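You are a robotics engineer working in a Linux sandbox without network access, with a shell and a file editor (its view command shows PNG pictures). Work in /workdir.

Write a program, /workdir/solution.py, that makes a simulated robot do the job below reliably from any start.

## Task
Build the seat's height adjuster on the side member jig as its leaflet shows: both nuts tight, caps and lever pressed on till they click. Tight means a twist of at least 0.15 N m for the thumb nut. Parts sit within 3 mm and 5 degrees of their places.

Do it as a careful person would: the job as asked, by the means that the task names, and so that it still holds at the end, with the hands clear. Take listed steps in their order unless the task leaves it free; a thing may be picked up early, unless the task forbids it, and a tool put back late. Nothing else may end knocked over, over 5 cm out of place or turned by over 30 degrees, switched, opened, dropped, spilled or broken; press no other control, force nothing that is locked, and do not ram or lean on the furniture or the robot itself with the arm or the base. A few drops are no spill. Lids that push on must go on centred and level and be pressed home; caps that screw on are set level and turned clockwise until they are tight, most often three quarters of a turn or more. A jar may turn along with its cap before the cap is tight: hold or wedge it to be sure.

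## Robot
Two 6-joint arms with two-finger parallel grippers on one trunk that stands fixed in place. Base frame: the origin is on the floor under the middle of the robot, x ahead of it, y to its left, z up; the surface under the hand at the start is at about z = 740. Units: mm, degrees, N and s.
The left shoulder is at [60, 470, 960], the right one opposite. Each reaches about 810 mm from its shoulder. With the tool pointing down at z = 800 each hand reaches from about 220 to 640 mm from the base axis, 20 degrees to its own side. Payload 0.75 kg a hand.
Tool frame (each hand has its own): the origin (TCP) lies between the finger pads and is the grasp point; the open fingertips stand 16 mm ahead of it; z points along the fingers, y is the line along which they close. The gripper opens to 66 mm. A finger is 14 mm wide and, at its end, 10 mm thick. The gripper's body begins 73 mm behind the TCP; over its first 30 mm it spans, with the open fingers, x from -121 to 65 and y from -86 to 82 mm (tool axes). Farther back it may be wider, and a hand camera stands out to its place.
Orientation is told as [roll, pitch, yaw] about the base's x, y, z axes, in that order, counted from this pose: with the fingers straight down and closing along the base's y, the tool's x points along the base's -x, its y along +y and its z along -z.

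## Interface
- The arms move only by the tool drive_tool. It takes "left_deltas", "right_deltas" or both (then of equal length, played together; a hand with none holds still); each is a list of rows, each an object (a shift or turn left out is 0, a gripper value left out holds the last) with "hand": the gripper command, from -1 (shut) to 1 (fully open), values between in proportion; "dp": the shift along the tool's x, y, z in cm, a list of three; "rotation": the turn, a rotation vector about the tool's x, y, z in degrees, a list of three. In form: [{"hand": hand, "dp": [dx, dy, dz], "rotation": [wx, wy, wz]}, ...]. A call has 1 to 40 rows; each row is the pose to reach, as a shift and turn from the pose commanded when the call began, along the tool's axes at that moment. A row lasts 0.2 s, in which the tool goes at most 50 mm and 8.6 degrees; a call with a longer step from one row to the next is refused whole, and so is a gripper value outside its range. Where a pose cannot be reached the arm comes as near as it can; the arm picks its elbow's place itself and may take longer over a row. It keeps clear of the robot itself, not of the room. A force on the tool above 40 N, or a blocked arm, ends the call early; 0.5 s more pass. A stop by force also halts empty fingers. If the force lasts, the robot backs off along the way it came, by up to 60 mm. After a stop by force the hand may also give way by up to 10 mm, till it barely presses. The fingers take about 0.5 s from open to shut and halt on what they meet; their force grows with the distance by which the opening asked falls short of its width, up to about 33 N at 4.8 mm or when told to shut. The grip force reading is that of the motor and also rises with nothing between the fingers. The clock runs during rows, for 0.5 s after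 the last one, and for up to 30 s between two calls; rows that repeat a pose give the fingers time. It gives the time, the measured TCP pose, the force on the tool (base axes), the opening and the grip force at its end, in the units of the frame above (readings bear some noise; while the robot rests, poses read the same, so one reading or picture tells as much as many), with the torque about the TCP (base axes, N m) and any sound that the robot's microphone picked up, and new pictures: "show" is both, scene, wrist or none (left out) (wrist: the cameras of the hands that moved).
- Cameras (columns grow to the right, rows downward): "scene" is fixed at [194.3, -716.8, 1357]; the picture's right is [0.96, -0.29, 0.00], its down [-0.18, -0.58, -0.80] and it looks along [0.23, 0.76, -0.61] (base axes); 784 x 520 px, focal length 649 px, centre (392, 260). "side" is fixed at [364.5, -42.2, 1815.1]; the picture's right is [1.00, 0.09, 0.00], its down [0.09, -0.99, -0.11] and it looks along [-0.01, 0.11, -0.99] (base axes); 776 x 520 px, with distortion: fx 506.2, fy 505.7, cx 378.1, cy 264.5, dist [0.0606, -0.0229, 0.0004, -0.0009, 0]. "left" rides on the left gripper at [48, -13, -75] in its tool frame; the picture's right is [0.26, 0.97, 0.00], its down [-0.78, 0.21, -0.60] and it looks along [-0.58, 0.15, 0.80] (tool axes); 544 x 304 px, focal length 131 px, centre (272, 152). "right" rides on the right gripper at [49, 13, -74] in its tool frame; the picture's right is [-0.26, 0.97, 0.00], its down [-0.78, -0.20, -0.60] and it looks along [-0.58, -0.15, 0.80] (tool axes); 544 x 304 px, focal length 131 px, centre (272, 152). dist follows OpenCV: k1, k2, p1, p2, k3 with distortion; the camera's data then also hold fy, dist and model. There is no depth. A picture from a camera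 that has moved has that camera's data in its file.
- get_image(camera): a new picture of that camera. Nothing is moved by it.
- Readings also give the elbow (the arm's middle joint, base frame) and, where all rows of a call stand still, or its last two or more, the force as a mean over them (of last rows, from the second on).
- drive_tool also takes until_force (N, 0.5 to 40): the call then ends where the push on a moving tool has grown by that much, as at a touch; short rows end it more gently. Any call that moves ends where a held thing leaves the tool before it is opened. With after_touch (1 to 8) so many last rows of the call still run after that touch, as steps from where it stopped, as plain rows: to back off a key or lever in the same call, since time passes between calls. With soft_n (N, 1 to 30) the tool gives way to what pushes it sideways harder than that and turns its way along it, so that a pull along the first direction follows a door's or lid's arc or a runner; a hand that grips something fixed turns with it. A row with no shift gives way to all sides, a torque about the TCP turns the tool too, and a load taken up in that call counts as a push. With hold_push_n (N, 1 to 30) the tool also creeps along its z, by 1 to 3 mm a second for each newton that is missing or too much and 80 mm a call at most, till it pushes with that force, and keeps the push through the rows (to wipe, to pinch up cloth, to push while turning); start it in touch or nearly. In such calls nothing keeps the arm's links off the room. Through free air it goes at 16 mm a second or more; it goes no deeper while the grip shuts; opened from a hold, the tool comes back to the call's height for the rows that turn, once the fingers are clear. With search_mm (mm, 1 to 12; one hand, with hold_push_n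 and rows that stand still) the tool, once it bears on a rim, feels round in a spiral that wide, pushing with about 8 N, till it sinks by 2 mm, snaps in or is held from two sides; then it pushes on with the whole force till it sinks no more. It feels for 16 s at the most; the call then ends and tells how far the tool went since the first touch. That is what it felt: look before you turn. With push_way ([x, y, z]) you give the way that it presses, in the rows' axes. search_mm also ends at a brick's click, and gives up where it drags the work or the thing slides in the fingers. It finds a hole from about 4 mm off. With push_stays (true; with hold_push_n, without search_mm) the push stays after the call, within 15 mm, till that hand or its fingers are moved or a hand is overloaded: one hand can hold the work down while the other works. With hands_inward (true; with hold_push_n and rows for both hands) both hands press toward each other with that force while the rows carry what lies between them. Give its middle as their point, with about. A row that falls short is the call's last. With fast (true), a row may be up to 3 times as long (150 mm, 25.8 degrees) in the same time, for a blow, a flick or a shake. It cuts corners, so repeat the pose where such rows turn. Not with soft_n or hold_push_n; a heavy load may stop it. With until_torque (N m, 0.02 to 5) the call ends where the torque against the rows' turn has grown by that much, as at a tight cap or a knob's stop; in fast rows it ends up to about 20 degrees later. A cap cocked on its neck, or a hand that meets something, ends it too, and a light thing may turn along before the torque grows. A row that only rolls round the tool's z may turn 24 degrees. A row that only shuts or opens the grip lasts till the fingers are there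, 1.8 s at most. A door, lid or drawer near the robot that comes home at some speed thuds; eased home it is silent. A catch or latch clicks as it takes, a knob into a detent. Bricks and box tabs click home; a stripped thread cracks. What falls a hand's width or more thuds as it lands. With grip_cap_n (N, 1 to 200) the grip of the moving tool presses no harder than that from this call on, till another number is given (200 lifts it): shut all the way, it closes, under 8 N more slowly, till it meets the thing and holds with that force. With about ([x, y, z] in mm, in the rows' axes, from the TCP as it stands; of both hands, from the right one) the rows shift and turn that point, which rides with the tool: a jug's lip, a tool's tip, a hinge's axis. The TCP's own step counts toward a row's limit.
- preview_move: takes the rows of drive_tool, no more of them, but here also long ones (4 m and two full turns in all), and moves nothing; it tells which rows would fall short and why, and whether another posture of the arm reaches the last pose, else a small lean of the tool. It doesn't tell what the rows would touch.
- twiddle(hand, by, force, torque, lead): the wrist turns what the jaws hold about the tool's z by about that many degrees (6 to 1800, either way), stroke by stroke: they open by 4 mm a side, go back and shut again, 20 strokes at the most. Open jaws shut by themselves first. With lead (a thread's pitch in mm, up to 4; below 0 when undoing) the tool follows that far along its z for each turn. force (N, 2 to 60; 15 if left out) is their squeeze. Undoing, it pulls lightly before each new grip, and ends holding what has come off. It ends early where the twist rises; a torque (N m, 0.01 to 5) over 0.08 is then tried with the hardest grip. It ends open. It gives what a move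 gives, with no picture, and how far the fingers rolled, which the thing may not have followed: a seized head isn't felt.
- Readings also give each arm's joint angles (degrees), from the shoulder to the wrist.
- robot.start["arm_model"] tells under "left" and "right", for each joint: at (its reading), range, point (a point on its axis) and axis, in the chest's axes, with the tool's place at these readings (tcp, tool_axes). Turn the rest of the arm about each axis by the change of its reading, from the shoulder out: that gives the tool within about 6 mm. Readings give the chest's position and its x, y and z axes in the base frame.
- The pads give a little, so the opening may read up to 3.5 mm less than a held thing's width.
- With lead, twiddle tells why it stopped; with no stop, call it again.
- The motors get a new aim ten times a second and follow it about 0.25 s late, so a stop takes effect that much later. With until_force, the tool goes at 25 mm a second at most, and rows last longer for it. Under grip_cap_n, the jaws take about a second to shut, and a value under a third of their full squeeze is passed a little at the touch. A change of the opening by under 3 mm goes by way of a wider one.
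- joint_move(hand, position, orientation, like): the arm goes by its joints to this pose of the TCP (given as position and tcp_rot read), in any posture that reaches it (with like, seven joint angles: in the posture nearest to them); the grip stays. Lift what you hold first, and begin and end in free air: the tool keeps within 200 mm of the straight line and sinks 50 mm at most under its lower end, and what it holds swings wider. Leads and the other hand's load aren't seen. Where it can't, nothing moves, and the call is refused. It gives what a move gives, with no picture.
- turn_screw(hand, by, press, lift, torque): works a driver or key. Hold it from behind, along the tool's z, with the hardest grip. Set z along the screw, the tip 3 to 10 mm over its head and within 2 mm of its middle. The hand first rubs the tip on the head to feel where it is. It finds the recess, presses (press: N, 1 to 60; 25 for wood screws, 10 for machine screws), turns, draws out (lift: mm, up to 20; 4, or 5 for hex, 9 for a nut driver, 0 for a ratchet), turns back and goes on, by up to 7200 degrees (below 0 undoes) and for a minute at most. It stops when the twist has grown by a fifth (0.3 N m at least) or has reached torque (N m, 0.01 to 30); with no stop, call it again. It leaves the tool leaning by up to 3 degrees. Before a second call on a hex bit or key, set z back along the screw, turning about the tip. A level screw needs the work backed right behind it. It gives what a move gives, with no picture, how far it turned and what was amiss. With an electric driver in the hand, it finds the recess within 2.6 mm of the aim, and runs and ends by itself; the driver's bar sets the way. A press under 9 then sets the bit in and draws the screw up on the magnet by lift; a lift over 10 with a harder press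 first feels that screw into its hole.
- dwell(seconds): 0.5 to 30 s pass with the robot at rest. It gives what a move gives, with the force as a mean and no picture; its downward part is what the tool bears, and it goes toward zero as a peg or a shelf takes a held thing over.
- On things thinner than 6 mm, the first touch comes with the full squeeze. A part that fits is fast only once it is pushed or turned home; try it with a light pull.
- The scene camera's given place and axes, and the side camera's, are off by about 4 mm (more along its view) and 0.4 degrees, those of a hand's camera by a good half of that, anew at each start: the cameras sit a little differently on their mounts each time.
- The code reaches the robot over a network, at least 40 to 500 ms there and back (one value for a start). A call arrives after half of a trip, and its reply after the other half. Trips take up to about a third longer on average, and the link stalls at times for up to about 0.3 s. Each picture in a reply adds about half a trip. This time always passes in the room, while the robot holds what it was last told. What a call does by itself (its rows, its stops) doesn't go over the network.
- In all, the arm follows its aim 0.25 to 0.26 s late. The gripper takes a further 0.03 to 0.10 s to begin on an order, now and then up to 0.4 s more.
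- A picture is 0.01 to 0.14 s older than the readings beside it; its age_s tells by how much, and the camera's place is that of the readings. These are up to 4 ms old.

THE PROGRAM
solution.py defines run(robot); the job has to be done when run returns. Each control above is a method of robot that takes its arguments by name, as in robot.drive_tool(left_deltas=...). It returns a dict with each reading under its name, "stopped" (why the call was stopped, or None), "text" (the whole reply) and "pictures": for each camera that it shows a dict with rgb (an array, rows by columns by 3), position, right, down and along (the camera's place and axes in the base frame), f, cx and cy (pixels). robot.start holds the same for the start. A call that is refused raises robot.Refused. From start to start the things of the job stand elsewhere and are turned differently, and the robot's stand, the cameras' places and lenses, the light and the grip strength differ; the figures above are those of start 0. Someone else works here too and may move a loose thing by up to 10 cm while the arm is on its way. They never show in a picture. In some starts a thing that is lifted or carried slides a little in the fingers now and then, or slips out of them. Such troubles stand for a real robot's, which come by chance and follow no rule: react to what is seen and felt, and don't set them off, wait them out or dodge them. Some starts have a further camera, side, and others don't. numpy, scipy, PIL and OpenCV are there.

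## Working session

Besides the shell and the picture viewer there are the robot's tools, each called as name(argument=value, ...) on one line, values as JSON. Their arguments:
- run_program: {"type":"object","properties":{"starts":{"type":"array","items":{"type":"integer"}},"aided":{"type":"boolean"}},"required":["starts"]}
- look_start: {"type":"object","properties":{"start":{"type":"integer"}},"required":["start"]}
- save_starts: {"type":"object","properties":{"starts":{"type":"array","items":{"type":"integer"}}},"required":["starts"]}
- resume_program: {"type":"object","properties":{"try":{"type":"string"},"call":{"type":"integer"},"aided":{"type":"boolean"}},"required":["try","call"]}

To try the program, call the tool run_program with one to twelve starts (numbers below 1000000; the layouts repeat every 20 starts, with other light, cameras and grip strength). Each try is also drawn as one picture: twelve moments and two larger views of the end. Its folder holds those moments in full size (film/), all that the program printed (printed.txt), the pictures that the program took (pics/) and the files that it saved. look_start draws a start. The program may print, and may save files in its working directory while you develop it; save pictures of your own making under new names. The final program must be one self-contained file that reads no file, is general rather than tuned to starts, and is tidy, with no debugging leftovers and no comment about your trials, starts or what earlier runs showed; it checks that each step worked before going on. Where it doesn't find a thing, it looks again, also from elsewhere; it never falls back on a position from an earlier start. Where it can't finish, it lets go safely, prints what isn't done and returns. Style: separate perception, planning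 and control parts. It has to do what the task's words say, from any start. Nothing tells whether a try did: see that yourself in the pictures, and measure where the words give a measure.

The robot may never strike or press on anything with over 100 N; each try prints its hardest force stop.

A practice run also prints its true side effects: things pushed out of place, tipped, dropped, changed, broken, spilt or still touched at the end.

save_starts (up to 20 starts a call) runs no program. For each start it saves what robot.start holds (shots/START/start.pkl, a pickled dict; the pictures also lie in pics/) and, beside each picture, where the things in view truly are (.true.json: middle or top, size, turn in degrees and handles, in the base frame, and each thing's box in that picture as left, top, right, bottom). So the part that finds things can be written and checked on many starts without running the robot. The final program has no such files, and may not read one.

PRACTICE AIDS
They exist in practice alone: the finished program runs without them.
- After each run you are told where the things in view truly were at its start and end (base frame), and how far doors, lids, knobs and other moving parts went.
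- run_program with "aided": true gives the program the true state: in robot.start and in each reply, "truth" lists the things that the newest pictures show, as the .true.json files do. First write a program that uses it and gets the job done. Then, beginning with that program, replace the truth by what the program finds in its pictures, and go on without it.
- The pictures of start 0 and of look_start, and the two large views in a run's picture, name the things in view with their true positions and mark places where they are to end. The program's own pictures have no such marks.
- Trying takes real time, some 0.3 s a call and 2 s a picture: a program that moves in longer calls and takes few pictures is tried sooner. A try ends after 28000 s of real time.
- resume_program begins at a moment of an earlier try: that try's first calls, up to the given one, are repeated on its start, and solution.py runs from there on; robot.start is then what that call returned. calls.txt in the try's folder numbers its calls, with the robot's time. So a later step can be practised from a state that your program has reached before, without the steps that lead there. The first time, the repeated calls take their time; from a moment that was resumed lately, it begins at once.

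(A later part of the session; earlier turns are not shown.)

```bash
cd /workdir && cat src/s8_job.py && cat src/s4_plan.py
```

```text
# ======================================================================================
# The job
# ======================================================================================

@dataclass
class Seat:
    """Where a part belongs in the jig's frame, and from how far above it is put there."""
    kind: Kind
    name: str
    pose: np.ndarray
    clear: float            # its foot is above the pins here
    entry: float = None     # the close fit begins here
    rest: float = 0.0       # it lies here before it is pressed or screwed home
    pressed: bool = False

    def __post_init__(self):
        self.entry = self.entry or self.clear

    def takes(self, at, jig, play=3.5):
        """Whether a part with this pose is on the seat's pins."""
        misses = carry(at, self.kind.holes) - carry(jig @ self.pose, self.kind.holes)[:, None]
        return ((np.linalg.norm(misses[..., :2], axis=2) < play)
                & (misses[..., 2] < self.clear)).any(0).all()


def link_seat(kind, name, first, second):
    (x, y), (dx, dy) = np.add(first, second) / 2, np.subtract(second, first)
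    return Seat(kind, name, level_pose(x, y, MEMBER_TOP + 2.3, np.arctan2(dy, dx)), 17.7, 7.7)


PINS = {"rear pivot": REAR_PIN, "front pivot": FRONT_PIN,
        "rear rail pin": REAR_RAIL_PIN, "front rail pin": FRONT_RAIL_PIN}
SHAFT = (30, -18)
BUSH_SEATS = [Seat(BUSH, f"bush on the {name}", level_pose(*PINS[name], MEMBER_TOP), 20)
              for name in ("rear pivot", "front pivot")]
LINK_SEATS = [link_seat(TOOTHED_LINK, "toothed link", REAR_PIN, REAR_RAIL_PIN),
              link_seat(FRONT_LINK, "front link", FRONT_PIN, FRONT_RAIL_PIN)]
CAP_SEATS = [Seat(CAP, f"cap on the {name}", level_pose(*pin, MEMBER_TOP + 10), 10, pressed=True)
             for name, pin in PINS.items()]
RATCHET_SEAT = Seat(RATCHET, "ratchet unit", level_pose(*SHAFT, MEMBER_TOP), 40)
NUT_SEATS = [Seat(NUT, f"nut on the {name} stud", level_pose(*stud, MEMBER_TOP + 29.7), 10.3,
                  rest=7.4) for name, stud in zip(("far", "near"), STUDS)]
LEVER_SEAT = Seat(LEVER, "lever", level_pose(*SHAFT, MEMBER_TOP + 30, 90 * DEG), 10.7, pressed=True)
HUB_SEAT = Seat(HUB_CAP, "hub cap", level_pose(*SHAFT, MEMBER_TOP + 41.5), 3.5, pressed=True)
SEATS = [*BUSH_SEATS, *LINK_SEATS, *CAP_SEATS, RATCHET_SEAT, *NUT_SEATS, LEVER_SEAT, HUB_SEAT]


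class Job:
    """Fills the seats in the leaflet's order."""
    TRIES = 24

    def __init__(self, robot):
        self.rig = Rig(robot)
        self.scene = Scene(self.rig.calibration)
        self.surveyor = Surveyor(self.rig, self.scene)
        self.handler = Handler(self.rig, self.scene)
        self.to_do = list(SEATS)
        self.last_seen, self.failures = np.array([400, 0, TABLE_Z]), 0

    def lacks(self, kind):
        return len(self.scene.loose_of(kind)) < sum(seat.kind is kind for seat in self.to_do)

    def choose(self, seat):
        """The part that is easiest to take to a seat, and the first leg of its way."""
        jig, options = self.rig.calibration.jig, []
        for part in self.scene.loose_of(seat.kind):
            planner = Planner(self.scene, part, failures=self.failures)
            if part.kind.righted:
                options.append((part, planner.righting()))
            elif seat.takes(part.pose, jig):
                options = [(part, planner.in_place())]
                break
            else:
                options.append((part, planner.first_leg(jig @ seat.pose, seat.clear + 5)))
        part, leg = min(options, key=lambda option: option[1].cost)
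        self.last_seen = part.middle
        if np.isinf(leg.cost):
            self.scene.loose.remove(part)       # it is looked for afresh
            raise Trouble(f"no grasp takes the {seat.name} to its place")
        note(seat.name, leg.side, 'cost', leg.cost, 'tilt', np.arccos(-leg.picking[2, 2]) / DEG, leg.rest is not None, part.middle, 'w', leg.width, leg.becomes is not None, 'slide' * leg.sliding)
        return part, leg

    def attempt(self, fitter):
        """One pick and place; tells whether the seat is filled after it."""
        seat = fitter.seat
        for kind in (*KINDS, seat.kind) if self.failures > 2 else (seat.kind,):
            if self.lacks(kind):
                self.surveyor.search(kind, self.last_seen, misled=self.failures > 1)
        part, leg = self.choose(seat)
        load = self.handler.pick(part, leg)
        if leg.sliding:
            self.handler.slide(load)
        elif leg.rest is not None:
            self.handler.put_down(load)
        else:
            self.last_seen = fitter.place[:3, 3]
            fitter.fit(load)
            return fitter.settle(trusted=True)
        return False

    def recover(self, fitter):
        """Frees the hand after trouble; tells whether the seat is filled all the same."""
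        if self.handler.load:
            self.last_seen = carry(self.rig.active.tool, PINCH)
        self.handler.free_hand(fitter.seat)
        return fitter.visited and self.lacks(fitter.seat.kind) and fitter.settle(trusted=False)

    def mount(self, seat):
        fitter = Fitter(self.handler, seat)
        step, self.failures = self.attempt, 0
        for _ in range(self.TRIES):
            try:
                if step(fitter):
                    return
                step = self.attempt
            except Hopeless:
                raise
            except Trouble as trouble:
                print(f"{seat.name}: {trouble}")
                note('TROUBLE', trouble, self.rig.reply['t'])
                step, self.failures = self.recover, self.failures + 1
        raise Trouble(f"the {seat.name} was given up")

    def work(self):
        self.surveyor.survey()
        while self.to_do:
            self.mount(self.to_do[0])
            self.to_do.pop(0)

    def finish(self):
        """Lets go, takes the hands clear and tells how things stand."""
        if self.to_do:
            with suppress(Trouble):
                self.handler.free_hand(self.to_do[0])
        for arm in self.rig.arms.values():
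            if not arm.parked:
                with suppress(Trouble):
                    arm.park()
        if self.to_do:
            print("Not done:", ", ".join(seat.name for seat in self.to_do))
        else:
            print("The height adjuster is built.")


def run(robot):
    job = Job(robot)
    try:
        job.work()
    except (Trouble, ArithmeticError, LookupError, ValueError) as trouble:
        print("The work was broken off:", trouble)
    job.finish()


# ======================================================================================
# Planning
# ======================================================================================

LONGEST_SPAN = 601.5
TRAVEL_Z = 832.0


def hand_pose(x, y, z, yaw=0.0, tilt=0.0):
    """The tool pointing down, turned by yaw, with its fingers tilted away from its camera."""
    return pose((x, y, z), turn((0, 0, yaw)) @ turn((0, -tilt, 0)) @ TOOL_DOWN)


def within_reach(kinematics, tool, span=LONGEST_SPAN):
    """The pose, drawn toward the shoulder at its height as far as needed."""
    wrist = kinematics.wrist(tool)
    excess = np.hypot(*wrist[:2]) - np.sqrt(span ** 2 - wrist[2] ** 2)
    return pose(np.r_[-max(0, excess) * unit(wrist[:2]), 0]) @ tool


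def sweep(kinematics, start, goal, pace):
    """Joints from one posture to another; the wrist goes straight and a load stays level."""
    first, last = kinematics.tool(start), kinematics.tool(goal)
    change = last[:3, :3] @ first[:3, :3].T
    rough = (goal - start) @ (1, 0, 0, 0, 0, -1)
    exact = np.arctan2(change[1, 0] - change[0, 1], change[0, 0] + change[1, 1])
    spin = rough + wrapped(exact - rough)
    rest = twist_between(level_pose(0, 0, 0, spin) @ first, last)[3:]
    turning = max(abs(goal - start)[3:].max(), abs(spin) + np.linalg.norm(rest))
    effort = max(np.linalg.norm(last[:3, 3] - first[:3, 3]) / pace, turning / (6 * DEG))
    count = int(1.5 + 1.2 * effort)
    path = []
    for time in np.arange(1, count) / count:
        share = time - 0.5 * np.sin(2 * np.pi * time) / (2 * np.pi)
        axes = turn((0, 0, share * spin)) @ first[:3, :3] @ turn(share * rest)
        wrist = (1 - share) * kinematics.wrist(first) + share * kinematics.wrist(last)
        path.append(kinematics.joints(
            pose(kinematics.shoulder + wrist + kinematics.hand * axes[:, 2], axes)))
    return path + [goal]


def strain(calibration, side, tools):
    """How awkward poses are for an arm; infinite where it can't take them."""
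    joints = np.moveaxis(calibration.readings(side, tools), -1, 0) / DEG
    _, shoulder, elbow, forearm, pitch, roll = joints
    possible = ((shoulder < 79.5) & (elbow > 19) & (elbow < 145) & (abs(forearm) < 70)
                & (pitch > 28) & (pitch < 118) & (abs(roll) < 155))
    span = calibration.kinematics[side].longest_span * np.cos(elbow * DEG / 2)
    cost = ((np.maximum(span - 535, 0) / 28) ** 2 + (np.maximum(span - 585, 0) / 5) ** 2
            + (forearm / 60) ** 2 + (roll / 200) ** 2)
    return np.where(possible, cost, np.inf)


def hand_points(gap):
    """Points on the fingers' ends at an opening and on the rest of the hand, in its own frame."""
    def fingers(*sections):
        return [(x, sign * (gap / 2 + y), z) for z, back, front, thickness in sections
                for x in np.linspace(back, front, 3) for y in (0, thickness / 2, thickness)
                for sign in (1, -1)]

    ends = fingers((FINGERTIP_Z, -2, 8, 3), (13, -5, 9, 7), (6, -7, 11, 10), (-3, -10, 13, 13))
    body = fingers((-11, -12, 14, 16), (-20, -15, 16, 18), (-38, -22, 28, 42))
    body += [(x, y, -71) for x in (-27, 25) for y in np.linspace(-86, 86, 7)]
    body += [(x, y, -73) for x in (-121, -95, -60, 45, 65) for y in (-32, 0, 32)]
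    return np.array(ends), np.array(body)


class Terrain:
    """How high things stand above the table, for keeping the hand clear of them.

    What was never seen as table is taken to rise away from the robot as the leaflet does.
    """
    PAD_TOP, SLOPE, SLIVER = 4.5, 2.0, 10.0
    STAND_EDGE, STAND_TOP = 188.0, 100.0
    HEADROOM, LOWEST_WAY = 13.0, 24.0
    LANDING = 14.0      # how far from the base plate a part lands that tumbles off its edge

    def __init__(self, scene, without=None):
        self.scene = scene
        self.table, pad = scene.ground(scene.loose)
        self.heights = np.where(pad & ~self.table, self.PAD_TOP, 0).astype(np.float32)
        for shape, at in scene.things(without):
            own = shape.height_at(scene.local(at))
            self.heights = np.maximum(self.heights, (own + at[2, 3] - TABLE_Z) * (own > 0))
        known = self.table | (self.heights > 0)
        known = cv2.morphologyEx(known.astype(np.uint8), cv2.MORPH_CLOSE, np.ones((5, 5))) > 0
        columns = np.arange(known.shape[1])
        last_known = np.maximum.accumulate(np.where(known, columns, -1), axis=1)
        depth = (columns - last_known) * (last_known >= 0) * scene.CELL
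        self.heights = np.maximum(self.heights, self.SLOPE * depth * (depth > self.SLIVER))
        self.heights[scene.places[..., 0] < self.STAND_EDGE] = self.STAND_TOP
        self.grown = {margin: self.dilated(self.heights, margin) for margin in (2, 6, 16)}

    def dilated(self, heights, margin):
        size = 2 * round(margin / self.scene.CELL) + 1
        return cv2.dilate(heights.astype(np.float32),
                          cv2.getStructuringElement(cv2.MORPH_ELLIPSE, (size, size)))

    def at(self, grid, points):
        cells = np.round((points[..., :2] - self.scene.places[0, 0]) / self.scene.CELL).astype(int)
        rows, columns = grid.shape
        return grid[cells[..., 1].clip(0, rows - 1), cells[..., 0].clip(0, columns - 1)]

    def crowding(self, tools, gap):
        """A cost for coming near things with the hand; infinite where it would touch them."""
        cost = 0.0
        for points, margins in zip(hand_points(gap), ((2, 6), (6, 16))):
            places = points @ np.swapaxes(tools[..., :3, :3], -1, -2) + tools[..., None, :3, 3]
            for margin, price in zip(margins, (np.inf, 1.5)):
                room = places[..., 2] - TABLE_Z - self.at(self.grown[margin], places)
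                cost = cost + np.where(room.min(-1) < 0, price, 0)
        return cost

    def props_up(self, part):
        """Whether a part that lies below the pins touches something on which it may lean."""
        foot, rim = part.pose[2, 3] - TABLE_Z, carry(part.pose, part.kind.shape.points)
        return foot < PIN_TOP and self.at(self.grown[2], rim).max() > foot + 3

    def leaves_room(self, shape, at):
        """Whether nothing stands above the foot of a shape, or close beside it."""
        return self.at(self.grown[6], carry(at, shape.points)).max() < at[2, 3] - TABLE_Z + 0.5

    def route(self, tools, points, hand):
        """Lifts a way until these points of the tool clear everything; gives its corners.

        Between corners the wrist goes straight, a hand's length behind the tool.
        """
        places = points @ np.swapaxes(tools[:, :3, :3], 1, 2) + tools[:, None, :3, 3]
        floor = np.clip(self.at(self.grown[16], places) + self.HEADROOM, self.LOWEST_WAY, None)
        lifts = (TABLE_Z + floor - places[..., 2]).max(1).clip(0, 110)
        gone = np.r_[0, np.linalg.norm(np.diff(places[..., :2], axis=0), axis=2).mean(1).cumsum()]
        heights = (tools[:, 2, 3] + lifts - 0.7 * abs(gone[:, None] - gone)).max(1)
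        corners, wrists = [0], heights - hand * tools[:, 2, 2]
        for last in range(2, len(tools)):
            ends, stretch = [corners[-1], last], slice(corners[-1], last)
            excess = np.interp(gone[stretch], gone[ends], wrists[ends]) - wrists[stretch]
            if excess.min() < -2 or excess.max() > 10:
                corners.append(last - 1)
        return [raised(tools[k], heights[k] - tools[k, 2, 3]) for k in corners + [-1]]

    def resting_places(self, kind):
        """Poses between the arms at which a part can be put down: on the table or on the jig."""
        shape = kind.shape
        grid = np.mgrid[-140:140:4, -140:140:4].reshape(2, -1).T
        footprint = np.c_[grid, 0 * grid[:, 0]][shape.height_at(grid) > 0]
        spots = np.mgrid[250:560:15, -270:271:15].reshape(2, -1).T
        ledges = [(x, y, 0) for x in (-65, 0, 15, 30, 45, 60) for y in range(-105, 125, 15)]
        ledges = carry(self.scene.calibration.jig, ledges)[:, :2]
        edge = self.dilated(~self.table & (self.heights == 0), 30) > 0
        places = []
        for yaw in np.arange(0, kind.period or 0.1, 15 * DEG):
            at = level_pose(0, 0, 0, yaw) @ level_pose(*-shape.middle, 0)
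            under = carry(at, footprint)[:, :2] + spots[:, None]
            free = (self.at(self.grown[16], under) == 0).all(1) & ~self.at(edge, under).any(1)
            places += [level_pose(*spot, TABLE_Z) @ at for spot in spots[free]]
            under = carry(at, footprint)[:, :2] + ledges[:, None]
            borne = (abs(self.at(self.heights, under) - MEMBER_TOP) < 0.5).mean(1)
            free = self.at(self.grown[6], under).max(1) < MEMBER_TOP + 0.5
            places += [level_pose(*spot, TABLE_Z + MEMBER_TOP) @ at
                       for spot in ledges[free & (borne > (0.8 if kind.period else 0.99))]]
        return np.array(places).reshape(-1, 4, 4)

    def brinks(self):
        """Poses on bare table that face an end of the base plate, where that is bare too."""
        places = self.scene.calibration.jig @ np.array(
            [level_pose(x, end * (BASE_END + self.LANDING), 0, -end * np.pi / 2)
             for x in range(-70, 75, 5) for end in (1, -1)])
        grid = np.mgrid[-20:26:3, -15:16:3, 0:1].reshape(3, -1).T
        allowed = (BASE_TOP + 1.5) * (grid[:, 0] > self.LANDING - 4)
        return places[[(self.at(self.heights, carry(at, grid)) <= allowed).all() for at in places]]


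@dataclass
class Leg:
    """One pick and place. The hand's pose is given in the part's frame at either end."""
    cost: float
    side: str = ""
    width: float = 0.0
    picking: np.ndarray = None
    placing: np.ndarray = None
    spin: np.ndarray = None     # how the part is turned on its target
    rest: np.ndarray = None     # where it is put down for another grasp, if it must be
    sliding: bool = False       # whether it is slid there
    origin: np.ndarray = None   # where it lay
    becomes: Kind = None        # for a toppled part: how it will lie
    tip: np.ndarray = field(default_factory=pose)   # and how it is tipped up for that


def cheapest(*legs):
    return min(legs, key=lambda leg: leg.cost, default=Leg(np.inf))


class Planner:
    """Chooses how to take one part to its seat, by way of a resting place if need be."""
    TILTS = np.array([0, 3, 6, 9, 12, 15, 18, 24, 30, 35, 40, 44, -8, -16, -24]) * DEG
    FARTHEST_BACK = -31 * DEG
    AWKWARD_TILT, AWKWARD_ROLLING = 16 * DEG, 9 * DEG
    PICK_PLAY, PLACE_PLAY = 15.0, 8.0       # a cramped pick makes do with the smaller
    HOLE_BEHIND = 8.0                       # the camera sees little of what is behind the fingers
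    SLIDING, REGRASP, CRAMPED, SPARE, ROUNDABOUT = 2.0, 5.0, 12.0, 25.0, 30.0

    def __init__(self, scene, part, grips=None, failures=0):
        """After failures the prices are shuffled, so that other grasps get their turn."""
        self.scene, self.calibration, self.part = scene, scene.calibration, part
        self.terrain, kind = Terrain(scene, part), part.kind
        tilts = np.r_[self.TILTS, self.FARTHEST_BACK] if kind.righted else self.TILTS
        grasps = [(*grip, tilt, grip in kind.spares)
                  for grip in grips or kind.grips + kind.spares for tilt in tilts]
        x, y, heights, yaws, self.widths, tilts, spare = np.transpose(grasps)
        self.hands = np.array(list(map(self.hand, x, y, heights, yaws * DEG, tilts)))
        self.prices = ((tilts / self.AWKWARD_TILT) ** 2 + 0.1 * heights + self.SPARE * spare
                       + 0.04 * np.hypot(x - kind.balance[0], y - kind.balance[1])
                       + np.random.default_rng(failures).random(len(grasps)) * max(0, failures - 1))
        self.rolling_prices = (tilts / self.AWKWARD_ROLLING) ** 2 * (kind is NUT)
        holes = np.array([carry(inverse(hand), kind.holes) for hand in self.hands])
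        self.seat_prices = (np.minimum(self.rolling_prices, self.REGRASP)
                            + self.HOLE_BEHIND * (holes[..., 0].max(1) < -25))
        self.drop = max(0, 1 - heights.min())
        self.spins = self.ways = kind.spins
        self.way_prices = np.zeros(len(self.spins))
        if kind.large and part.pose[2, 3] > TABLE_Z + 3:
            rolls = np.array([0, 4, -4, 8, -8, 12, -12])
            self.ways = np.array([pose(axes=turn((roll * DEG, 0, 0))) for roll in rolls])
            self.way_prices = abs(rolls) * 0.5

    @staticmethod
    def hand(x, y, height, yaw, tilt):
        """The hand that pinches at x, y with the lower corner of its fingertips at that height."""
        pinch = 1.0 + 3.0 * max(tilt, 0) / (30 * DEG)
        dip = max((7.8 - pinch) * np.sin(tilt), (-1.8 - pinch) * np.sin(tilt))
        return hand_pose(x, y, height + dip, yaw, tilt) @ pose((-pinch, 0, -FINGERTIP_Z))

    def costs(self, side, at, ways, rise, play=None):
        """The cost of each grasp, taken each way round, at poses of the part.

        With the fingers' play given, nearness to other things is counted too.
        """
        tools = at[..., None, None, :, :] @ ways[:, None] @ self.hands
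        cost = np.maximum(strain(self.calibration, side, tools),
                          strain(self.calibration, side, raised(tools, rise))) + self.prices / 2
        for width in set(self.widths) if play else ():
            chosen = np.isfinite(cost) & (self.widths == width)
            cost[chosen] += np.min([self.terrain.crowding(tools[chosen], min(width + each, 66))
                                    + self.CRAMPED * (each < play)
                                    for each in {play, self.PLACE_PLAY}], axis=0)
        return cost

    def leg(self, start, ways, way_prices, goal, rise, end_prices=0.0):
        legs = []
        for side in SIDES:
            picks = self.costs(side, start, ways, 15, self.PICK_PLAY) + way_prices[:, None]
            places = self.costs(side, goal, self.spins, rise, self.PLACE_PLAY)
            totals = picks.min(0) + places.min(0) + end_prices
            best = totals.argmin()
            hand = self.hands[best]
            legs.append(Leg(totals[best], side, self.widths[best],
                            ways[picks[:, best].argmin()] @ hand, hand,
                            self.spins[places[:, best].argmin()]))
        return cheapest(*legs)

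    def level_leg(self, start, goal, rise, end_prices=0.0):
        return self.leg(start, self.spins, np.zeros(len(self.spins)), goal, rise, end_prices)

    def ledge_prices(self, rests):
        """A small part that falls off the jig's top gets into its gaps, a bush out of sight."""
        kind = self.part.kind
        return (rests[:, 2, 3] > TABLE_Z) * (0 if kind.large else 8 if kind is BUSH else 1.5)

    def in_place(self):
        """The best grasp for a part that is to stay where it is."""
        return self.level_leg(self.part.pose, self.part.pose, 15, self.rolling_prices)

    def lifting(self, start, goal, rise):
        """The next leg through the air, toward a goal that is entered from `rise` above it."""
        best = self.leg(start, self.ways, self.way_prices, goal, rise, self.seat_prices)
        if best.cost > self.REGRASP + 1:
            best = cheapest(best, self.by_resting_place(start, goal, rise, best.cost))
        return best

    def first_leg(self, goal, rise):
        """The next leg toward a goal; a part that lies far off may first be slid nearer."""
        part = self.part
        best = self.lifting(part.pose, goal, rise)
        moved_on_pad = part.pose[2, 3] > TABLE_Z + 5 and self.scene.pad.any()
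        for slide in () if moved_on_pad or part.pose[2, 2] < 0.998 else part.kind.slides:
            rest = part.pose @ slide
            if self.terrain.leaves_room(part.kind.shape, rest):
                leg = Planner(self.scene, part, part.kind.tugs).level_leg(part.pose, rest, 15)
                leg.cost = leg.cost / 2 + self.SLIDING + self.lifting(rest, goal, rise).cost
                best = cheapest(best, replace(leg, rest=rest, sliding=True))
        return best

    def nearest_rest(self, leg, tool):
        """Ends a leg at an easy resting place near a pose of the tool, else at its origin.

        A part that will not be upright yet is laid so that the hand can right it from there.
        """
        kind = leg.becomes or self.part.kind
        rests, spins = self.terrain.resting_places(kind), kind.spins
        if leg.becomes and self.part.kind.tumbles:
            rests, spins = self.terrain.brinks(), spins[:1]
        elif self.part.kind.righted:
            rests = rests[rests[:, 2, 3] == TABLE_Z]
        hand = leg.tip @ leg.placing
        hands = [raised(hand, max(0, 1 - carry(hand, hand_points(leg.width)[0])[:, 2].min()))]
        if kind.righted:
            hands.append(self.hand(*kind.grips[0][:3], np.pi, self.TILTS.max()))
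        tools = rests[:, None, None] @ spins[:, None] @ np.array(hands)
        costs = (strain(self.calibration, leg.side, raised(tools, 15)).sum(-1)
                 + self.ledge_prices(rests)[:, None]
                 + np.linalg.norm(tools[..., 0, :3, 3] - tool[:3, 3], axis=-1) / 100
                 + np.linalg.norm(tools[..., 0, :3, :3] - tool[:3, :3], axis=(-2, -1)))
        for index in np.argsort(costs, axis=None)[:3000]:
            rest, spin = np.unravel_index(index, costs.shape)
            if np.isfinite(costs[rest, spin]) and not np.any(self.terrain.crowding(
                    tools[rest, spin], leg.width + self.PLACE_PLAY)):
                leg.rest, leg.spin = rests[rest], spins[spin]
                return
        leg.rest, leg.spin = leg.origin, leg.picking @ inverse(leg.placing)

    def righting(self):
        """The leg that tips a toppled part back, far enough for it to fall the rest of the way.

        The hand leans one way to grip it and the other way to set it down. Where it cannot lean
        far enough, the part is only laid better. A part that needs half a turn is set on the edge
        of the base plate, and makes the rest of it as it tumbles off.
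        """
        kind, legs, backward = self.part.kind, [], self.hands[:, 0, 0] > 0
        leans = np.arctan2(-self.hands[:, 0, 2], -self.hands[:, 2, 2])
        angles = leans + np.where(backward, -self.FARTHEST_BACK, self.TILTS.max())
        left = abs(kind.tipping - angles)
        enough = (left < (115 if kind.tumbles else 30) * DEG) & (abs(self.hands[:, 1, 1]) > 0.9)
        prices = np.where(enough, left / (2 * DEG), 25 + 45 * kind.tumbles)
        for side, chosen in product(SIDES, (enough & backward, enough & ~backward, ~enough)):
            picks = self.costs(side, self.part.pose, self.ways, 15, self.PICK_PLAY)
            picks += np.where(chosen, prices, np.inf)
            way, best = np.unravel_index(picks.argmin(), picks.shape)
            leg = Leg(picks[way, best], side, self.widths[best], self.ways[way] @ self.hands[best],
                      self.hands[best])
            if enough[best]:
                middle = np.array([0, 0, kind.righted.shape.top / 2 + 7.5 * np.sin(left[best])])
                middle += np.array([Terrain.LANDING + 0.5, 0, BASE_TOP]) * kind.tumbles
                leg.tip = (pose(middle, turn((0, -angles[best], 0)))
                           @ pose((0, 0, -kind.shape.top / 2)))
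                leg.becomes = kind.righted
            if leg.cost < cheapest(*legs).cost:
                self.nearest_rest(leg, self.part.pose @ leg.picking)
                legs += [leg] * (leg.rest is not None)
        return cheapest(*legs)

    def by_resting_place(self, start, goal, rise, limit):
        """The leg to the best place for a new grasp, which may be the first of two such places."""
        rests = self.terrain.resting_places(self.part.kind)
        picks, places, holds = [], [], []
        for side in SIDES:
            picks.append(self.costs(side, start, self.ways, 15, self.PICK_PLAY))
            places.append(self.costs(side, goal, self.spins, rise, self.PLACE_PLAY)
                          + self.seat_prices)
            holds.append(np.vstack([self.costs(side, batch, self.spins, 15).min(1)
                                    for batch in np.array_split(rests, 1 + len(rests) // 500)]))
        holds = np.hstack(holds)
        there = (holds + (np.hstack(picks) + self.way_prices[:, None]).min(0)).min(1)
        onward = (holds + np.hstack(places).min(0)).min(1)
        by_second_rest = (holds + onward[:, None]).min(0, initial=np.inf)
        roundabout = (holds + by_second_rest).min(1) + self.ROUNDABOUT
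        moves = np.linalg.norm((rests - start) @ (30, 0, 0, 1), axis=1)
        detours = self.REGRASP + np.where(moves > 8, moves / 400, np.inf) + self.ledge_prices(rests)
        best, bounds = Leg(np.inf), there + np.minimum(onward, roundabout) + detours
        for index in np.argsort(bounds)[:200]:
            if bounds[index] >= min(limit, best.cost):
                break
            rest = rests[index]
            leg = self.leg(start, self.ways, self.way_prices, raised(rest, self.drop), 15)
            after = self.level_leg(rest, goal, rise, self.seat_prices)
            if np.isinf(after.cost):
                after = self.level_leg(rest, rest, 15, roundabout[index])
            cramped = self.terrain.crowding(rest @ after.picking, after.width + self.PICK_PLAY)
            leg.cost, leg.rest = leg.cost + after.cost + 2 * cramped + detours[index], rest
            best = cheapest(best, leg)
        return best
```

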